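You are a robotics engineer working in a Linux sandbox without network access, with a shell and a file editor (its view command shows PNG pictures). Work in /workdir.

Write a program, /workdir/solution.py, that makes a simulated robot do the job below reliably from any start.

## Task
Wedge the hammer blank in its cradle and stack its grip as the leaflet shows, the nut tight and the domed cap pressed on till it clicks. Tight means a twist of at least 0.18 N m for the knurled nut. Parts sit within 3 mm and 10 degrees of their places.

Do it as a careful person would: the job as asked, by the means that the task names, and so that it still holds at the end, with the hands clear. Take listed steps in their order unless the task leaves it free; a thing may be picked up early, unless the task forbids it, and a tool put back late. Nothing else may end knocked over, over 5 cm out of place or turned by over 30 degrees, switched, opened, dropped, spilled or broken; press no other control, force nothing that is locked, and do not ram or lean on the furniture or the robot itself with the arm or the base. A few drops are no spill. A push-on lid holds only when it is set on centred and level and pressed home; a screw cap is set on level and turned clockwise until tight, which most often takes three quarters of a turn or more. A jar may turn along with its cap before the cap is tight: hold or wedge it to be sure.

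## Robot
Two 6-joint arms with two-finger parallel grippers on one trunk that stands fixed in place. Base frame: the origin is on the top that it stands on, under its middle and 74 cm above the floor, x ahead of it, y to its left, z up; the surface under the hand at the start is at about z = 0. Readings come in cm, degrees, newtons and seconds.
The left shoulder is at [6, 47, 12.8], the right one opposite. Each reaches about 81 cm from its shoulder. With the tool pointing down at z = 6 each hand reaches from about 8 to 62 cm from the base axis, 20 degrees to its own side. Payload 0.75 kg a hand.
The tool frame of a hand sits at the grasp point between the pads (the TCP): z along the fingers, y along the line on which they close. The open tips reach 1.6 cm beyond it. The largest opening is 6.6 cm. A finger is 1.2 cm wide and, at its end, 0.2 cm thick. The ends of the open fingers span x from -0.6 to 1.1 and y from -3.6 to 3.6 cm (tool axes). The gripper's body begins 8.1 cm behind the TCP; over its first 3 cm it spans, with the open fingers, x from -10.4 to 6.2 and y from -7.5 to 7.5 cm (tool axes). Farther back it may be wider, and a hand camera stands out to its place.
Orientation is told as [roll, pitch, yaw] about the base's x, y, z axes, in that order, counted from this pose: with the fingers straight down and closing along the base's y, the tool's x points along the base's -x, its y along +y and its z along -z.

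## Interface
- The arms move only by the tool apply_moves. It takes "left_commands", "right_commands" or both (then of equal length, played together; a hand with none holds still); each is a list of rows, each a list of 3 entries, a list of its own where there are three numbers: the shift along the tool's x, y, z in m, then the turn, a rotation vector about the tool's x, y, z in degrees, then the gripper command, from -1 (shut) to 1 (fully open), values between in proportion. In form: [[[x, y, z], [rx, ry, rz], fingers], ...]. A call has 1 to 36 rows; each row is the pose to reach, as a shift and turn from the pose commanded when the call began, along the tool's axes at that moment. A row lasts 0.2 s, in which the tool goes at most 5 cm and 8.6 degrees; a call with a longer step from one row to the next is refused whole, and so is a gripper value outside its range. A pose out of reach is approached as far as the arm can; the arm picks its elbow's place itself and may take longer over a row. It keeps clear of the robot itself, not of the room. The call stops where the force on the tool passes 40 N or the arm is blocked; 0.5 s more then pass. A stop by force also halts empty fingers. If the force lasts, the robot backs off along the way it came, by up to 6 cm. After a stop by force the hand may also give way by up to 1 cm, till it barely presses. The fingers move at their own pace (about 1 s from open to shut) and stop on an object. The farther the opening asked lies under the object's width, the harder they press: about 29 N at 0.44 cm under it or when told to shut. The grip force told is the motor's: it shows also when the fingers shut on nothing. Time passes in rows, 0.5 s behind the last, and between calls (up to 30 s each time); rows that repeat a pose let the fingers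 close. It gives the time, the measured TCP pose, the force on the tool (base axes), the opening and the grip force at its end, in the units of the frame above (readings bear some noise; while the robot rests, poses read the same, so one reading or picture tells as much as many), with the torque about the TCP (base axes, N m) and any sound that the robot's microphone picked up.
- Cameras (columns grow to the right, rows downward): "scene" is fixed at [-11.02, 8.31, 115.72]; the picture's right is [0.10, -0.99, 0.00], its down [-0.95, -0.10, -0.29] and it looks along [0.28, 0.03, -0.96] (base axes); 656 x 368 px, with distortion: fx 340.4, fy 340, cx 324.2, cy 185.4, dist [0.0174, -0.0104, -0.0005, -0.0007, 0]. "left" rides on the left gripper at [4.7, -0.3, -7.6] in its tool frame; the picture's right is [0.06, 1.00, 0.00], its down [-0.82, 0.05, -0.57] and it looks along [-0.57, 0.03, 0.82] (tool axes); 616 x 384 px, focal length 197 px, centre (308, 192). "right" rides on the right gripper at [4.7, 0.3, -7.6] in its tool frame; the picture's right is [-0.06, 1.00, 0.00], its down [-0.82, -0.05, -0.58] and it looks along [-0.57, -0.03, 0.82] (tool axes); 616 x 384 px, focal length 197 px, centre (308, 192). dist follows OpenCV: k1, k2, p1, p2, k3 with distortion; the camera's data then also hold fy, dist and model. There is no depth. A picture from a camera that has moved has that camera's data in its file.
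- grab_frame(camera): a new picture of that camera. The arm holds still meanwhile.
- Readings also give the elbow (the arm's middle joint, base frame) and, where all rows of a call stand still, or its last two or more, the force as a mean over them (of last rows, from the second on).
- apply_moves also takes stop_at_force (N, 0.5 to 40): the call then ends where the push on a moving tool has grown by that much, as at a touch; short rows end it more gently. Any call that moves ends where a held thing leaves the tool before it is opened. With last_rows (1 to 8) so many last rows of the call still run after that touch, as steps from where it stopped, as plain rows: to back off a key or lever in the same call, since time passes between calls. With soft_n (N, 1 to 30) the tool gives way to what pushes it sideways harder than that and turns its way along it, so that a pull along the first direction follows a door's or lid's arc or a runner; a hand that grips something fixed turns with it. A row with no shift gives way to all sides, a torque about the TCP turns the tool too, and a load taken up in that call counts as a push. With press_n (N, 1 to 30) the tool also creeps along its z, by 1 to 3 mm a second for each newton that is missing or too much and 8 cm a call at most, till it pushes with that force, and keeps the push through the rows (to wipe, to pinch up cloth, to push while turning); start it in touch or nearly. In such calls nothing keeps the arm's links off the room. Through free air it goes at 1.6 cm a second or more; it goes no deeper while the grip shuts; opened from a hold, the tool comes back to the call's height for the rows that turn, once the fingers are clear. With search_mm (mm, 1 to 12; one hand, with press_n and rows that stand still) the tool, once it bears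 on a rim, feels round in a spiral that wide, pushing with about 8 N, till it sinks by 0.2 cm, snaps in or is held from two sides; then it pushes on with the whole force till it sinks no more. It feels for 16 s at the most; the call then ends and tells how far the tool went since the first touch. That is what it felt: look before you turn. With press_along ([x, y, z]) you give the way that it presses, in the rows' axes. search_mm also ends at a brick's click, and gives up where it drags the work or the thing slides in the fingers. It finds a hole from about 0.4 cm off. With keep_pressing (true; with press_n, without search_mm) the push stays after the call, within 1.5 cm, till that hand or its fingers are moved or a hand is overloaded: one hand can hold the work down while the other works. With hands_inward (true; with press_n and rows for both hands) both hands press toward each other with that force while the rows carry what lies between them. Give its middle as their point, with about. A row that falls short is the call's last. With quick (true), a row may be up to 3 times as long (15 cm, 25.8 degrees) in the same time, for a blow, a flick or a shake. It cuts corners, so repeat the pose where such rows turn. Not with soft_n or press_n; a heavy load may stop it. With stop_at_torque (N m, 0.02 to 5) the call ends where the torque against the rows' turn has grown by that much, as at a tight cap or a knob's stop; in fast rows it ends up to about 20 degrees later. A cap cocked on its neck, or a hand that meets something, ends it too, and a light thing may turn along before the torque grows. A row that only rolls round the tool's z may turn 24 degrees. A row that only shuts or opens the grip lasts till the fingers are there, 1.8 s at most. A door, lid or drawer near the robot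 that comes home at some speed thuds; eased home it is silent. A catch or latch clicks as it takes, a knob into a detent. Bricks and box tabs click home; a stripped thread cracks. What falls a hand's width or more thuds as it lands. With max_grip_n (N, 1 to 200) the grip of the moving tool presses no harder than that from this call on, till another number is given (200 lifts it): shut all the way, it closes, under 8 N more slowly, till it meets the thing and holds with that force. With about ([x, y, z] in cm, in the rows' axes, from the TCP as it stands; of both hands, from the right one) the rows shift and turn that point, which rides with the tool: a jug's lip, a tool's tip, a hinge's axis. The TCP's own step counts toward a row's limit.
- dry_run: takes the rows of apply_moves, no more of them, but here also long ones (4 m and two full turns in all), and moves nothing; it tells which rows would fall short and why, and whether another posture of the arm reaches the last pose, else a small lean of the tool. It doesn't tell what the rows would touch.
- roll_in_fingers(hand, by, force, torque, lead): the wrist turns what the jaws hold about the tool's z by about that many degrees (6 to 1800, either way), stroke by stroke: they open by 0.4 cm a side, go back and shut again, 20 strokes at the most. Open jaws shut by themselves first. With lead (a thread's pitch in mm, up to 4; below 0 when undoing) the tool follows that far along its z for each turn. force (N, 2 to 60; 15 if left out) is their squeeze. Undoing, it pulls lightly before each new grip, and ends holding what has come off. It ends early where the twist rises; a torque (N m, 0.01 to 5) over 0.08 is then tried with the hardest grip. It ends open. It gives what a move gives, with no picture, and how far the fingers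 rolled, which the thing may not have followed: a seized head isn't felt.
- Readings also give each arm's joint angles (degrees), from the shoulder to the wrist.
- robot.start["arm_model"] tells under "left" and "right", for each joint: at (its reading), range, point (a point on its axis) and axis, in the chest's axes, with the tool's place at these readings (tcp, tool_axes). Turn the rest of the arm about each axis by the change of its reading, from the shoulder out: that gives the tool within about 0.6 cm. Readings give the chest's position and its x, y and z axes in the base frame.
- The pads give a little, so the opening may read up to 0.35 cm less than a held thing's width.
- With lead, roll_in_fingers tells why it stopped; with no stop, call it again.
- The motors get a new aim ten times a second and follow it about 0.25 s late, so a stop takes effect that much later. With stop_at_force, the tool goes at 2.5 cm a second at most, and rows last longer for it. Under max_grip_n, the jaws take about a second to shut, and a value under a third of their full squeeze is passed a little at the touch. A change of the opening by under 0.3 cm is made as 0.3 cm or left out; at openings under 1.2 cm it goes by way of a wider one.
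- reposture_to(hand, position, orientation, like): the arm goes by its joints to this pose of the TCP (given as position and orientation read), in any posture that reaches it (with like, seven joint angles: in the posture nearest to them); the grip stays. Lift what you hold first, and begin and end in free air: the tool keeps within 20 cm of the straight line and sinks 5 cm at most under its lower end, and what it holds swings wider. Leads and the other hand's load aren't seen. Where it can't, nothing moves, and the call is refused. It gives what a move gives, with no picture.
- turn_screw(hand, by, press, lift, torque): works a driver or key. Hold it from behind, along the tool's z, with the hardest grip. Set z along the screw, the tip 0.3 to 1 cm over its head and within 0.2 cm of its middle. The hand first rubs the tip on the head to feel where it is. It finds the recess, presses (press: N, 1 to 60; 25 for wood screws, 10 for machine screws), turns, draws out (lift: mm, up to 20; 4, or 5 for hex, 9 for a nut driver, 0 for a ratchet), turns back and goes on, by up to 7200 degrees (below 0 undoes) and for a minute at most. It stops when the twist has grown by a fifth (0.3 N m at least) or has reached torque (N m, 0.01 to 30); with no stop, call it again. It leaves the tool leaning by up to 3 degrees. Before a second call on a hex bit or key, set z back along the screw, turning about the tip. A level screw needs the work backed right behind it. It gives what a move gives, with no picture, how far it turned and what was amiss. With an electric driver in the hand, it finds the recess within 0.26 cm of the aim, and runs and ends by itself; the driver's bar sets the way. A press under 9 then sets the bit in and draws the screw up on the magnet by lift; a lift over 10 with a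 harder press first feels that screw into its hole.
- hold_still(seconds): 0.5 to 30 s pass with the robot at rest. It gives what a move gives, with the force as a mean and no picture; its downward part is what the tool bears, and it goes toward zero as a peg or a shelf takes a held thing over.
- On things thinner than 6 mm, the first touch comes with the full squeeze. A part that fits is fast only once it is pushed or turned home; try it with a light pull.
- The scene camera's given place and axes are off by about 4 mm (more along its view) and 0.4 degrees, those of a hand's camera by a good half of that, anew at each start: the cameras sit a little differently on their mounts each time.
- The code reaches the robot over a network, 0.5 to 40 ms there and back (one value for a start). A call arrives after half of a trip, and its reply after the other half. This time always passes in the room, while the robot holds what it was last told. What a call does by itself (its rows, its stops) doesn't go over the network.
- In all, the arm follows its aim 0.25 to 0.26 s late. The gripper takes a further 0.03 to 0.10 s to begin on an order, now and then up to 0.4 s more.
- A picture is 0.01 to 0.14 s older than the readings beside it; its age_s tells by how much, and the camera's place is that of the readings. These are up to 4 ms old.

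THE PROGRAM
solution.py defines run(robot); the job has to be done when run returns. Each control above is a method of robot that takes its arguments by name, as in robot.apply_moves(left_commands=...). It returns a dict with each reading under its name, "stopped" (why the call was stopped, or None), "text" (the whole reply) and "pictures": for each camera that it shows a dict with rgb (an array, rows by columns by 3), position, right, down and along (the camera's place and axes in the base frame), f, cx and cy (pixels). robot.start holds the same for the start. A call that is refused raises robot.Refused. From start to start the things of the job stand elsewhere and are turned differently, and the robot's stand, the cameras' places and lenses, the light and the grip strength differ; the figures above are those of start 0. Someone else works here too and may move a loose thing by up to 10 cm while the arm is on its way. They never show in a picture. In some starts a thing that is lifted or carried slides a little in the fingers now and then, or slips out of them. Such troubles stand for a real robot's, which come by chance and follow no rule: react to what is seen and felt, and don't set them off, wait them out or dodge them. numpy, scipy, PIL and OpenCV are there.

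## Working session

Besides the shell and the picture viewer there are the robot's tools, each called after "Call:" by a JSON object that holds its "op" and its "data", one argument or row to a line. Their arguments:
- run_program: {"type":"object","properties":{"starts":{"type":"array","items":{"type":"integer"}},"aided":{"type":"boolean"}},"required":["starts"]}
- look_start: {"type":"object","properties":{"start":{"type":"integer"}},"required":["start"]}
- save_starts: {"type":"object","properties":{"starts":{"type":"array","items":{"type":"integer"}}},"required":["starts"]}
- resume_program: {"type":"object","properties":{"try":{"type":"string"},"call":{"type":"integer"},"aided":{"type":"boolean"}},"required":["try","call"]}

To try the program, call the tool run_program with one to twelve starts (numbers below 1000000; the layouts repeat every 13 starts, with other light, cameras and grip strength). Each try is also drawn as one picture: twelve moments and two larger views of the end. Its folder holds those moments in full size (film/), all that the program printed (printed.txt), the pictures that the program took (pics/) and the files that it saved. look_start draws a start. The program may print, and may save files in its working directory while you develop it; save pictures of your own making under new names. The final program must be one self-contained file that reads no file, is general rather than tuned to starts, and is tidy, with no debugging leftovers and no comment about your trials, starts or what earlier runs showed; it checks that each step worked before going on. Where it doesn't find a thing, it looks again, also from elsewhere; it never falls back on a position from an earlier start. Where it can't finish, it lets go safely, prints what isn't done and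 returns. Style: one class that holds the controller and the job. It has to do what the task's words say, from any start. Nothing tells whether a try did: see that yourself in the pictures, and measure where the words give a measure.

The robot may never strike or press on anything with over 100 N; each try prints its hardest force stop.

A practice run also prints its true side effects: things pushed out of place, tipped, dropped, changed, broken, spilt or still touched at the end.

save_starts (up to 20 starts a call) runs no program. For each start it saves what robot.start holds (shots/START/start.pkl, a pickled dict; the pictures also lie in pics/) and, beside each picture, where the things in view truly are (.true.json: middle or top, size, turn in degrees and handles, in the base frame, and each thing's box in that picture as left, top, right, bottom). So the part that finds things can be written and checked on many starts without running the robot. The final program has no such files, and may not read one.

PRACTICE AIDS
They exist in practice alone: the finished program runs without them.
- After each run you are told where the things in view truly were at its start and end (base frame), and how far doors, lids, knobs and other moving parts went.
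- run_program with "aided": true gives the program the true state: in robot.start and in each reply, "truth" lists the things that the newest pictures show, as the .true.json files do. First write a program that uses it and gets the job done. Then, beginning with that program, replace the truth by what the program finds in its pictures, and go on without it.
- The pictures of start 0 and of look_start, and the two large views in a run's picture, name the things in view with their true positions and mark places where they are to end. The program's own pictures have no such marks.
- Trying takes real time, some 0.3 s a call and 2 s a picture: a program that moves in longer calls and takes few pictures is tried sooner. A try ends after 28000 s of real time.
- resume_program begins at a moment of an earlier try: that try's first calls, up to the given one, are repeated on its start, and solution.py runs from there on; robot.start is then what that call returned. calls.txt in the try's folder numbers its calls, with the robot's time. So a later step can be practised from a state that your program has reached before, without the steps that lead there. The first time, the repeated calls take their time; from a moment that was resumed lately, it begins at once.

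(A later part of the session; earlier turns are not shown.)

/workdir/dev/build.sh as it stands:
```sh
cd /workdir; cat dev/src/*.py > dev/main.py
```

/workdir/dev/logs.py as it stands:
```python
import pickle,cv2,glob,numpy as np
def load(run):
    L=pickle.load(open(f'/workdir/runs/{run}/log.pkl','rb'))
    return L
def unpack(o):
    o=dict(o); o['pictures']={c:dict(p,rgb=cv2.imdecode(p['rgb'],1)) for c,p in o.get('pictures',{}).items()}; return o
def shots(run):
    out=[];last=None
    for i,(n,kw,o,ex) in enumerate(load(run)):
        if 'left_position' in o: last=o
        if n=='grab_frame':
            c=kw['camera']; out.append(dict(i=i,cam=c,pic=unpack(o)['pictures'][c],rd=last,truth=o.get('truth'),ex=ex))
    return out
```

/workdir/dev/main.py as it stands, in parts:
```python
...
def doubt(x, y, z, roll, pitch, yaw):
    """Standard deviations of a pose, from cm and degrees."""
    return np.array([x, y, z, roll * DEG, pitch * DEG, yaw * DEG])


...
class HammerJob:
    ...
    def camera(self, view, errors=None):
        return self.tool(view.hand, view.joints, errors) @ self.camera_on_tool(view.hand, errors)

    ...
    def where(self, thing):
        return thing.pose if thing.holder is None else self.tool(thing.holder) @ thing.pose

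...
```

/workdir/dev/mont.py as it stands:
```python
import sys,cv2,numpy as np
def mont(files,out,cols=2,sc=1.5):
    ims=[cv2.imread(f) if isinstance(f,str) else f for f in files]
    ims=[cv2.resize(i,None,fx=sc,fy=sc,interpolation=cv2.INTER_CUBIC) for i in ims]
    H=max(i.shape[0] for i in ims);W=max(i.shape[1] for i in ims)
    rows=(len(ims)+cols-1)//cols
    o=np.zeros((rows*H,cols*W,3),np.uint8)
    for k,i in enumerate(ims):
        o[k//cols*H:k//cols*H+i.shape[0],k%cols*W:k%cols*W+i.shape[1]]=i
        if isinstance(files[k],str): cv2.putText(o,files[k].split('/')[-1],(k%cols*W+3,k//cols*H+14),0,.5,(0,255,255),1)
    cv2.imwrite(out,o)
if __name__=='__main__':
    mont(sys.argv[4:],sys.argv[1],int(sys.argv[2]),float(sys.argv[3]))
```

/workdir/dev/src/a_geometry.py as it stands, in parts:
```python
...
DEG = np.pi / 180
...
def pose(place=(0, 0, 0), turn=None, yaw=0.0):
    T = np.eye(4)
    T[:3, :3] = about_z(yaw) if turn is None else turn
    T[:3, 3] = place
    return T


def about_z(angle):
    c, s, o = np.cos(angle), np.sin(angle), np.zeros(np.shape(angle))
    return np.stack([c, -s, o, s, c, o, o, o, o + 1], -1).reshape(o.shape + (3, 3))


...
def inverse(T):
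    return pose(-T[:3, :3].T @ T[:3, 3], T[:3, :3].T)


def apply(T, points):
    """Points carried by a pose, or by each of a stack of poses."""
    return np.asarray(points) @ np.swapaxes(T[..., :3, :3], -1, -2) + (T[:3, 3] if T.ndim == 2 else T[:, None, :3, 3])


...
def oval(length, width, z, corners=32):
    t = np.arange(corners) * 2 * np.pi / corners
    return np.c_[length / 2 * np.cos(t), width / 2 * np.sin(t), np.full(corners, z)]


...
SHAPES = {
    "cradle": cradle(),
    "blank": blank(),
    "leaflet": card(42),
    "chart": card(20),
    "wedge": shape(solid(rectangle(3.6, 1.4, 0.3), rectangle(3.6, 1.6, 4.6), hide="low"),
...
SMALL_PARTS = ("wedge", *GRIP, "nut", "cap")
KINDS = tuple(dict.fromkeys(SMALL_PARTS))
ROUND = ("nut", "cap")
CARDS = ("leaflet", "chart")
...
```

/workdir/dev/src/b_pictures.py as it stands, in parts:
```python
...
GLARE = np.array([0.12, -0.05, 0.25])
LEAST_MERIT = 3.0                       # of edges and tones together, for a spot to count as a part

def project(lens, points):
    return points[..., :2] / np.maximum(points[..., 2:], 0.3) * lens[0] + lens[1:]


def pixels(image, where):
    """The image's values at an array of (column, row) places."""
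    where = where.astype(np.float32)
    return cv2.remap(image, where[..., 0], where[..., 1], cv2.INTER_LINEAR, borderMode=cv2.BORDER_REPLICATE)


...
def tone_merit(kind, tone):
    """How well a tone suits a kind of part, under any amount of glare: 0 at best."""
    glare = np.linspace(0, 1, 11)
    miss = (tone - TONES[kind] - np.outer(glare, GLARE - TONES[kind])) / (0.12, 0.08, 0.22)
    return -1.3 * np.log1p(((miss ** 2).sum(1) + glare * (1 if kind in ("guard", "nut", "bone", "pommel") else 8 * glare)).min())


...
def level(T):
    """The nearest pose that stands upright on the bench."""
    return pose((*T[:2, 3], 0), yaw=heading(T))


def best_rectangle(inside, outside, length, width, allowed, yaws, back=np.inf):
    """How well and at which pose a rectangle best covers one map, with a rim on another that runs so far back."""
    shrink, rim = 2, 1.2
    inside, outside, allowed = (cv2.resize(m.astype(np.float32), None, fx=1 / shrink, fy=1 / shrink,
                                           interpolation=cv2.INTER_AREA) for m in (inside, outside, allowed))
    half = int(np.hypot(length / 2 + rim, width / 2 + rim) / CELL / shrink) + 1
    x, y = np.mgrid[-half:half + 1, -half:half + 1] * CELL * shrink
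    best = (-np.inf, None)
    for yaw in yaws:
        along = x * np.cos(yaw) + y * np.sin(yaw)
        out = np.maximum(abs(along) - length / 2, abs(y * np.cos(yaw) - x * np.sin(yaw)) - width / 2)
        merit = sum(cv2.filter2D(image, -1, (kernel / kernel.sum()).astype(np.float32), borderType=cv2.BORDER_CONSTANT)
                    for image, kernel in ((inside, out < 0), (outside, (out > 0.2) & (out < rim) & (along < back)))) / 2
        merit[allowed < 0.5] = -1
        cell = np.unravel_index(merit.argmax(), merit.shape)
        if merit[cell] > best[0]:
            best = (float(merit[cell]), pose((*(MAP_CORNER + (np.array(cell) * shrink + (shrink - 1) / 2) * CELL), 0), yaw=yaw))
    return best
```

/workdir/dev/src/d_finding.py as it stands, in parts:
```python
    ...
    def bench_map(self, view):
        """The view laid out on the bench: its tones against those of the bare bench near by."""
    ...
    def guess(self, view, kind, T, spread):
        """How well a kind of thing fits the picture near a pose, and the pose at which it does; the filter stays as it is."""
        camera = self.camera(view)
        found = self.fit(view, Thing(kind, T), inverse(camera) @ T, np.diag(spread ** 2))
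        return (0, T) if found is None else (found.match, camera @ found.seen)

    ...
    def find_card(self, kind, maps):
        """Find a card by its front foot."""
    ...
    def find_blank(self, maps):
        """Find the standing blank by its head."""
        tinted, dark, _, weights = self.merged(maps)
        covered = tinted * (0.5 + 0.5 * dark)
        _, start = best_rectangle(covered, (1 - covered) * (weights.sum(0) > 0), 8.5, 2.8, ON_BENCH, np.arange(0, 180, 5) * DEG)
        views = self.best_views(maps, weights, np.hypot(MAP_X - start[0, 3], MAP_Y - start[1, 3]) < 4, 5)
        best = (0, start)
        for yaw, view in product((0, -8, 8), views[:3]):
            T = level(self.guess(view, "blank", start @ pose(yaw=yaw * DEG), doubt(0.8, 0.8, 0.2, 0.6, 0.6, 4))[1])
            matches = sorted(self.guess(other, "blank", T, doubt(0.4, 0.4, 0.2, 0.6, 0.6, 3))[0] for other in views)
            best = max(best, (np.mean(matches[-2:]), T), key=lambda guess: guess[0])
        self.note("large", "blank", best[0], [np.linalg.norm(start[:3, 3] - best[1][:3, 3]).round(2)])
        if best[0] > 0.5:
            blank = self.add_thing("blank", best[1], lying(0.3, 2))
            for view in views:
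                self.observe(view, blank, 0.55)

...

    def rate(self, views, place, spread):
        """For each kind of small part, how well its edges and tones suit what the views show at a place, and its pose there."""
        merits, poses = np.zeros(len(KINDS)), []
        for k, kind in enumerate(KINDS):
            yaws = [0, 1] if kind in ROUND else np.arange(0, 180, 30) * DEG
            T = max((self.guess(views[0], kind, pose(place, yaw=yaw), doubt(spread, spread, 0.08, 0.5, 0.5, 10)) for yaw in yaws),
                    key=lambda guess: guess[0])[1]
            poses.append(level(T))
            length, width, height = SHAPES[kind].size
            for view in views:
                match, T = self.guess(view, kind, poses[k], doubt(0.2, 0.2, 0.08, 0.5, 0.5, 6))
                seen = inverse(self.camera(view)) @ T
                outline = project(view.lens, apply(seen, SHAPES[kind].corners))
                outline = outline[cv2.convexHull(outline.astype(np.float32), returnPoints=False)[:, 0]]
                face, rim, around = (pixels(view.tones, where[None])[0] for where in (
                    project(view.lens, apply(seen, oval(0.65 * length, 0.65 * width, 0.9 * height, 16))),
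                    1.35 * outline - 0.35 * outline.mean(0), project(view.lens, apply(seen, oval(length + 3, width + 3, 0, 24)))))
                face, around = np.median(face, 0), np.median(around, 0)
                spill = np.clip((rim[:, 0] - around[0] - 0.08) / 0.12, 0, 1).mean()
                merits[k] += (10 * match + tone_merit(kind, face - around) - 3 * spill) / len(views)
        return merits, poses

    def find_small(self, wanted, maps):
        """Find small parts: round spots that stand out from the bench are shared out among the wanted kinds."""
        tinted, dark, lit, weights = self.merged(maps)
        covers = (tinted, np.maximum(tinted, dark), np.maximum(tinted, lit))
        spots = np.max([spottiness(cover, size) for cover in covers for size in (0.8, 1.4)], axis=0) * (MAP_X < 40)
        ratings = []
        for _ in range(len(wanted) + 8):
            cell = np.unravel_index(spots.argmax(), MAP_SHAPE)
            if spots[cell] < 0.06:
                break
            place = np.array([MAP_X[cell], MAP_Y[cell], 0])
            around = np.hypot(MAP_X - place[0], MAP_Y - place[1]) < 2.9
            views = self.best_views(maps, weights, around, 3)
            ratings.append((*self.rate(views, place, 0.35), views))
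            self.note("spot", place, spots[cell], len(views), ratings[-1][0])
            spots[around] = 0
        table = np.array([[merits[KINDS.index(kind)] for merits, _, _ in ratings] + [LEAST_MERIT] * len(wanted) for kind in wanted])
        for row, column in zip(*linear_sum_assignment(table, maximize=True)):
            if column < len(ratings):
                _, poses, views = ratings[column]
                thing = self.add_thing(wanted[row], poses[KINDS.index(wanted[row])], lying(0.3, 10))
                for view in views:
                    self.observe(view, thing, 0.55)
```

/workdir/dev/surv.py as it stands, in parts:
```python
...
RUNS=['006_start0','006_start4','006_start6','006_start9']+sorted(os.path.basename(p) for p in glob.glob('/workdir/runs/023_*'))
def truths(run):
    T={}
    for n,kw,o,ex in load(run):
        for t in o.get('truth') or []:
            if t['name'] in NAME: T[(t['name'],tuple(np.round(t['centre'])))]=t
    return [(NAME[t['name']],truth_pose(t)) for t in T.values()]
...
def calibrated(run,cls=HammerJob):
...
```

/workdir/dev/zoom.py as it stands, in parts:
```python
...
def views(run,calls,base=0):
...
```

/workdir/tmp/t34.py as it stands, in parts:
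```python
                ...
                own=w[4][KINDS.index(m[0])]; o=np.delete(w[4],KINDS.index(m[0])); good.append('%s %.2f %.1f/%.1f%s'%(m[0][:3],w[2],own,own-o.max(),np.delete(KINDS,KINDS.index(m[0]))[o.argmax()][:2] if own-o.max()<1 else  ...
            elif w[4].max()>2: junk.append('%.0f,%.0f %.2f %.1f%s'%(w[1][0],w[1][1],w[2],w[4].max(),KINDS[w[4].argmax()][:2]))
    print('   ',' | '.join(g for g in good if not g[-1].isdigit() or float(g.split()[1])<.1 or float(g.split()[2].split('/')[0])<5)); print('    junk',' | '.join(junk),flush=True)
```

View /workdir/tmp/a.png

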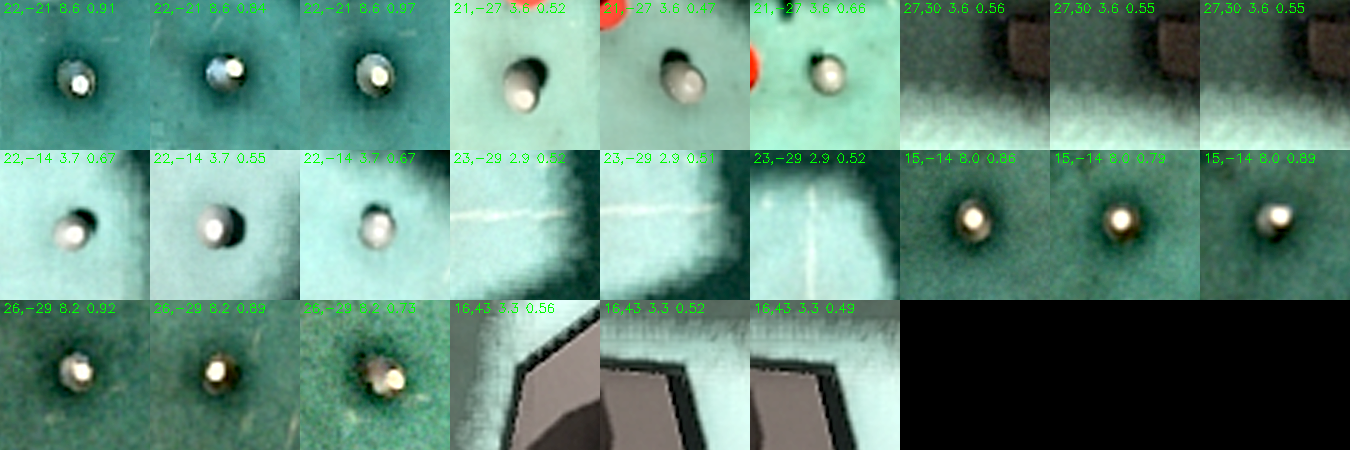

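```bash
cd /workdir; cat > tmp/t39.py <<'E'
import sys;sys.path.insert(0,'dev')
from surv import *
import pickle
class J(HammerJob):
    def note(s,*w): pass
    def rate(s,views,place,spread):
        m,poses=super().rate(views,place,spread)
        tr=[kind for kind,T in TT if np.linalg.norm(T[:2,3]-place[:2])<1.8 and kind in KINDS]
        rec=dict(run=run,place=place,true=tr[0] if tr else None,m=m,k={})
        for k,kind in enumerate(KINDS):
            length, width, height = SHAPES[kind].size; R=[]
            for view in views:
                match, T = s.guess(view, kind, poses[k], doubt(0.2, 0.2, 0.08, 0.5, 0.5, 6))
                seen = inverse(s.camera(view)) @ T
                outline = project(view.lens, apply(seen, SHAPES[kind].corners))
                outline = outline[cv2.convexHull(outline.astype(np.float32), returnPoints=False)[:, 0]]
                face, rim, around = (pixels(view.tones, where[None])[0] for where in (
                    project(view.lens, apply(seen, oval(0.65 * length, 0.65 * width, 0.9 * height, 16))),
                    1.35 * outline - 0.35 * outline.mean(0), project(view.lens, apply(seen, oval(length + 3, width + 3, 0, 24)))))
                R.append((match,face,rim,around))
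            rec['k'][kind]=R
        out.append(rec)
        return m,poses
out=[]
for k in map(int,sys.argv[2:]):
    run=RUNS[k]; TT=truths(run); j,V=calibrated(run,J); B=[j.bench_map(v) for v in V]
    for kind in CARDS: j.find_card(kind,B)
    j.find_blank(B); j.find_small(SMALL_PARTS,B)
pickle.dump(out,open(sys.argv[1],'wb'))
E
(python tmp/t39.py tmp/r1.pkl 0 1 2 3 4 5 6 &  python tmp/t39.py tmp/r2.pkl 7 8 9 10 11 12 ; wait)
cat > tmp/t40.py <<'E'
import sys;sys.path.insert(0,'dev')
from viz import *
import pickle
D=pickle.load(open('tmp/r1.pkl','rb'))+pickle.load(open('tmp/r2.pkl','rb'))
for r in D:
    kind=r['true'] or KINDS[r['m'].argmax()]
    if r['true']=='cap' or (r['true'] is None and r['m'].max()>2.3) or (r['true'] and r['m'][KINDS.index(kind)]<5.2):
        R=r['k'][kind]
        so=[np.percentile(np.linalg.norm((np.median(f,0)-a)/(0.12,0.08,0.22),axis=1),25) for m,f,rim,a in R]
        print(r['run'][4:],r['true'],kind,'%.1f'%r['m'][KINDS.index(kind)],np.array([x[0] for x in R]),np.mean([np.median(f,0)-np.median(a,0) for m,f,rim,a in R],0),np.array(so), 'spill',np.array([np.clip((rim[:, 0] - np.median(a,0)[0] - 0.08) / 0.12, 0, 1).mean() for m,f,rim,a in R]))
E
python tmp/t40.py
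```

```text
start0 cap cap 8.6 [0.91 0.82 0.97] [ 0.22  0.04 -0.02] [1.78 1.76 2.13] spill [0. 0. 0.]
start0 None horn 2.6 [0.32 0.73 0.36] [ 0.18 -0.01 -0.13] [0.69 0.94 1.08] spill [0.49 0.49 0.16]
start0 None cap 2.3 [0.51 0.46 0.64] [ 0.04  0.01 -0.3 ] [2.   1.28 1.18] spill [0.31 0.32 0.34]
start0 None wedge 2.3 [0.67 0.55 0.64] [ 0.51  0.12 -0.38] [2.24 0.58 2.82] spill [0.25 0.25 0.25]
start4 cap cap 3.5 [0.5  0.47 0.66] [ 0.06 -0.   -0.08] [0.22 1.01 0.63] spill [0.16 0.09 0.13]
start4 None cap 3.8 [0.6 0.6] [-0.   -0.   -0.12] [1.76 1.78] spill [0. 0.]
start4 None cap 3.8 [0.55] [0.01 0.01 0.09] [2.08] spill [0.]
start6 cap cap 7.3 [0.78 0.69 0.83] [0.27 0.01 0.02] [2.41 2.06 2.11] spill [0. 0. 0.]
start6 None horn 2.7 [0.37 0.56 0.41] [ 0.28  0.   -0.46] [3.18 3.18 2.52] spill [0.52 0.53 0.53]
start9 cap cap 3.6 [0.67 0.54 0.66] [-0.01  0.01 -0.2 ] [0.82 0.97 0.33] spill [0.16 0.15 0.09]
start9 None cap 3.0 [0.5  0.51 0.53] [0.02 0.01 0.23] [1.88 2.07 1.46] spill [0.02 0.   0.04]
start14 cap cap 6.8 [0.76 0.65 0.76] [ 0.26  0.04 -0.01] [2.12 1.86 2.18] spill [0. 0. 0.]
start14 None guard 2.6 [0.54 0.45 0.48] [0.   0.   0.31] [1.03 0.96 0.97] spill [0.21 0.21 0.21]
start15 horn horn 4.9 [0.77 0.7  0.7 ] [ 0.17 -0.05  0.28] [1.94 2.57 2.43] spill [0. 0. 0.]
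start15 cap cap 8.0 [0.86 0.79 0.89] [0.24 0.01 0.12] [2.15 2.12 2.01] spill [0. 0. 0.]
start16 cap cap 8.1 [0.87 0.79 0.98] [ 0.18  0.04 -0.08] [1.47 1.59 1.7 ] spill [0.   0.01 0.  ]
start16 None wedge 2.5 [0.58 0.67 0.57] [ 0.45  0.12 -0.15] [2.09 2.47 2.4 ] spill [0.33 0.24 0.44]
start18 cap cap 6.9 [0.7  0.76 0.69] [ 0.23  0.03 -0.03] [1.69 1.89 2.11] spill [0. 0. 0.]
start20 cap cap 7.4 [0.86 0.9  0.67] [ 0.24  0.03 -0.  ] [2.05 2.36 1.68] spill [0.   0.   0.15]
start20 None horn 3.4 [0.5] [ 0.05 -0.02 -0.32] [2.19] spill [0.]
start20 None cap 2.4 [0.58 0.35] [-0.03  0.02  0.15] [0.73 1.45] spill [0.07 0.  ]
start20 None horn 2.7 [0.41 0.5  0.53] [ 0.2  -0.02 -0.59] [3.09 4.03 3.44] spill [0.52 0.58 0.52]
start20 None cap 2.8 [0.51 0.47 0.6 ] [ 0.18  0.02 -0.29] [2.13 3.2  2.43] spill [0.37 0.32 0.32]
start21 cap cap 7.5 [0.92 0.78 0.79] [0.26 0.04 0.1 ] [2.44 2.15 2.21] spill [0. 0. 0.]
start21 None cap 2.5 [0.37 0.35] [ 0.12  0.02 -0.05] [0.84 1.09] spill [0.13 0.06]
start23 cap cap 8.1 [0.8  0.77 0.9 ] [0.23 0.01 0.07] [1.86 1.77 1.93] spill [0. 0. 0.]
start23 None cap 2.6 [0.56 0.46 0.55] [ 0.21  0.04 -0.29] [2.31 2.43 2.82] spill [0.41 0.39 0.36]
start24 cap cap 8.2 [0.92 0.89 0.74] [0.23 0.01 0.03] [1.84 2.06 1.71] spill [0. 0. 0.]
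start24 None cap 3.1 [0.62 0.55] [ 0.07 -0.   -0.05] [1.35 1.54] spill [0.36 0.34]
start25 horn horn 4.8 [0.6  0.6  0.62] [ 0.26  0.   -0.14] [2.06 2.1  2.01] spill [0. 0. 0.]
start25 cap cap 6.8 [0.57 0.83 0.76] [ 0.21  0.   -0.03] [1.2  1.82 1.56] spill [0.   0.01 0.  ]
```

```bash
cd /workdir; python - <<'E'
import re
D='dev/src/d_finding.py'
s=open(D).read()
a=s.index('    def rate(self'); b=s.index('    def find_small')
s=s[:a]+'''    def appraise(self, view, kind, T, spread):
        """How well the edges and tones of a kind of small part suit the picture near a pose, and the pose at which they do."""
        match, T = self.guess(view, kind, T, spread)
        length, width, height = SHAPES[kind].size
        seen = inverse(self.camera(view)) @ T
        outline = project(view.lens, apply(seen, SHAPES[kind].corners))
        outline = outline[cv2.convexHull(outline.astype(np.float32), returnPoints=False)[:, 0]]
        face, rim, around = (pixels(view.tones, where[None])[0] for where in (
            project(view.lens, apply(seen, oval(0.65 * length, 0.65 * width, 0.9 * height, 16))),
            1.35 * outline - 0.35 * outline.mean(0), project(view.lens, apply(seen, oval(length + 3, width + 3, 0, 24)))))
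        face, around = np.median(face, 0), np.median(around, 0)
        spill = np.clip((rim[:, 0] - around[0] - 0.08) / 0.12, 0, 1).mean()
        return 10 * match + tone_merit(kind, face - around) - 3 * spill, T

    def rate(self, views, place):
        """For each kind of small part, how well it suits what the views show at a place on the bench, and its pose there."""
        merits, poses = [], []
        for kind in KINDS:
            turns = np.arange(0, 180, 30) * DEG
            if kind in ROUND:
                starts, spread = [pose(place + about_z(2 * turn) @ (0.5, 0, 0)) for turn in turns], 0.2
            else:
                starts, spread = [pose(place, yaw=turn) for turn in turns], 0.35
            poses.append(level(best_of(self.appraise(views[0], kind, T, doubt(spread, spread, 0.08, 0.5, 0.5, 10)) for T in starts)[1]))
            merits.append(np.mean([best_of(self.appraise(view, kind, poses[-1], doubt(wide, wide, 0.08, 0.5, 0.5, 6))
                                           for wide in (0.07, 0.2))[0] for view in views]))
        return np.array(merits), poses

'''+s[b:]
s=s.replace("self.rate(views, place, 0.35)","self.rate(views, place)")
s=s.replace("best = max(best, (np.mean(matches[-2:]), T), key=lambda guess: guess[0])","best = best_of([best, (np.mean(matches[-2:]), T)])")
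open(D,'w').write(s)
B='dev/src/b_pictures.py'
s=open(B).read()
s=s.replace('''def best_rectangle(''','''def best_of(guesses):
    """Of some pairs of a merit and a pose, the one with the highest merit."""
    return max(guesses, key=lambda guess: guess[0])


def best_rectangle(''').replace("LEAST_MERIT = 3.0 ","LEAST_MERIT = 4.0 ")
open(B,'w').write(s)
E
sh dev/build.sh; sed -i 's/w\[4\].max()>2:/w[4].max()>3:/; s/<5))/<6))/' tmp/t34.py
(python tmp/t34.py 0 1 2 3 4 5 6 > tmp/o1.txt 2>&1 &  python tmp/t34.py 7 8 9 10 11 12 > tmp/o2.txt 2>&1; wait); cat tmp/o1.txt tmp/o2.txt | cut -c1-200 | sed 's/\[(.*//'
```

```text
006_start0 4.5 14.3 
    gua 0.27 6.2/-1.1po | hor 0.26 6.0/0.7fi
    junk 
006_start4 4.6 13.8 
    bon 0.25 6.3/-0.1po
    junk 27,30 0.19 3.1ca
006_start6 3.5 13.4 
    nut 0.33 5.9/3.0
    junk 
006_start9 3.7 14.2 
   BAD leaflet [41.95 19.87] [24.87  1.  ]
   BAD chart [ 41.26 -15.01] [45.73  3.  ]
    bon 0.28 6.1/-0.2po
    junk 
023_start14 2.5 13.5 
    gua 0.25 7.1/-0.3po
    junk 
023_start15 2.4 13.0 
    lea 0.32 5.7/1.2 | nut 0.32 5.5/1.4 | hor 0.24 4.9/0.3bo
    junk 
023_start16 2.2 11.7 
    
    junk 16,-9 0.06 3.1ca
023_start18 2.7 12.5 
    hor 0.29 5.6/1.8
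    junk 
023_start20 3.3 13.8 
    hor 0.22 5.7/2.0
    junk 2,-37 0.09 4.2ca
023_start21 3.0 13.4 
    
    junk 
023_start23 3.5 14.9 
    hor 0.30 5.5/2.3
    junk 
023_start24 3.1 14.0 
    bon 0.21 6.8/0.7gu | gua 0.17 6.5/0.5po
    junk 20,-4 0.11 3.0ho | 18,-31 0.10 3.4ca
023_start25 3.5 12.9 
    lea 0.32 5.9/1.7 | hor 0.27 4.8/0.8ca | bon 0.23 5.7/-0.1gu | hor 0.22 5.7/2.2 | gua 0.14 5.8/0.0po
    junk 
```

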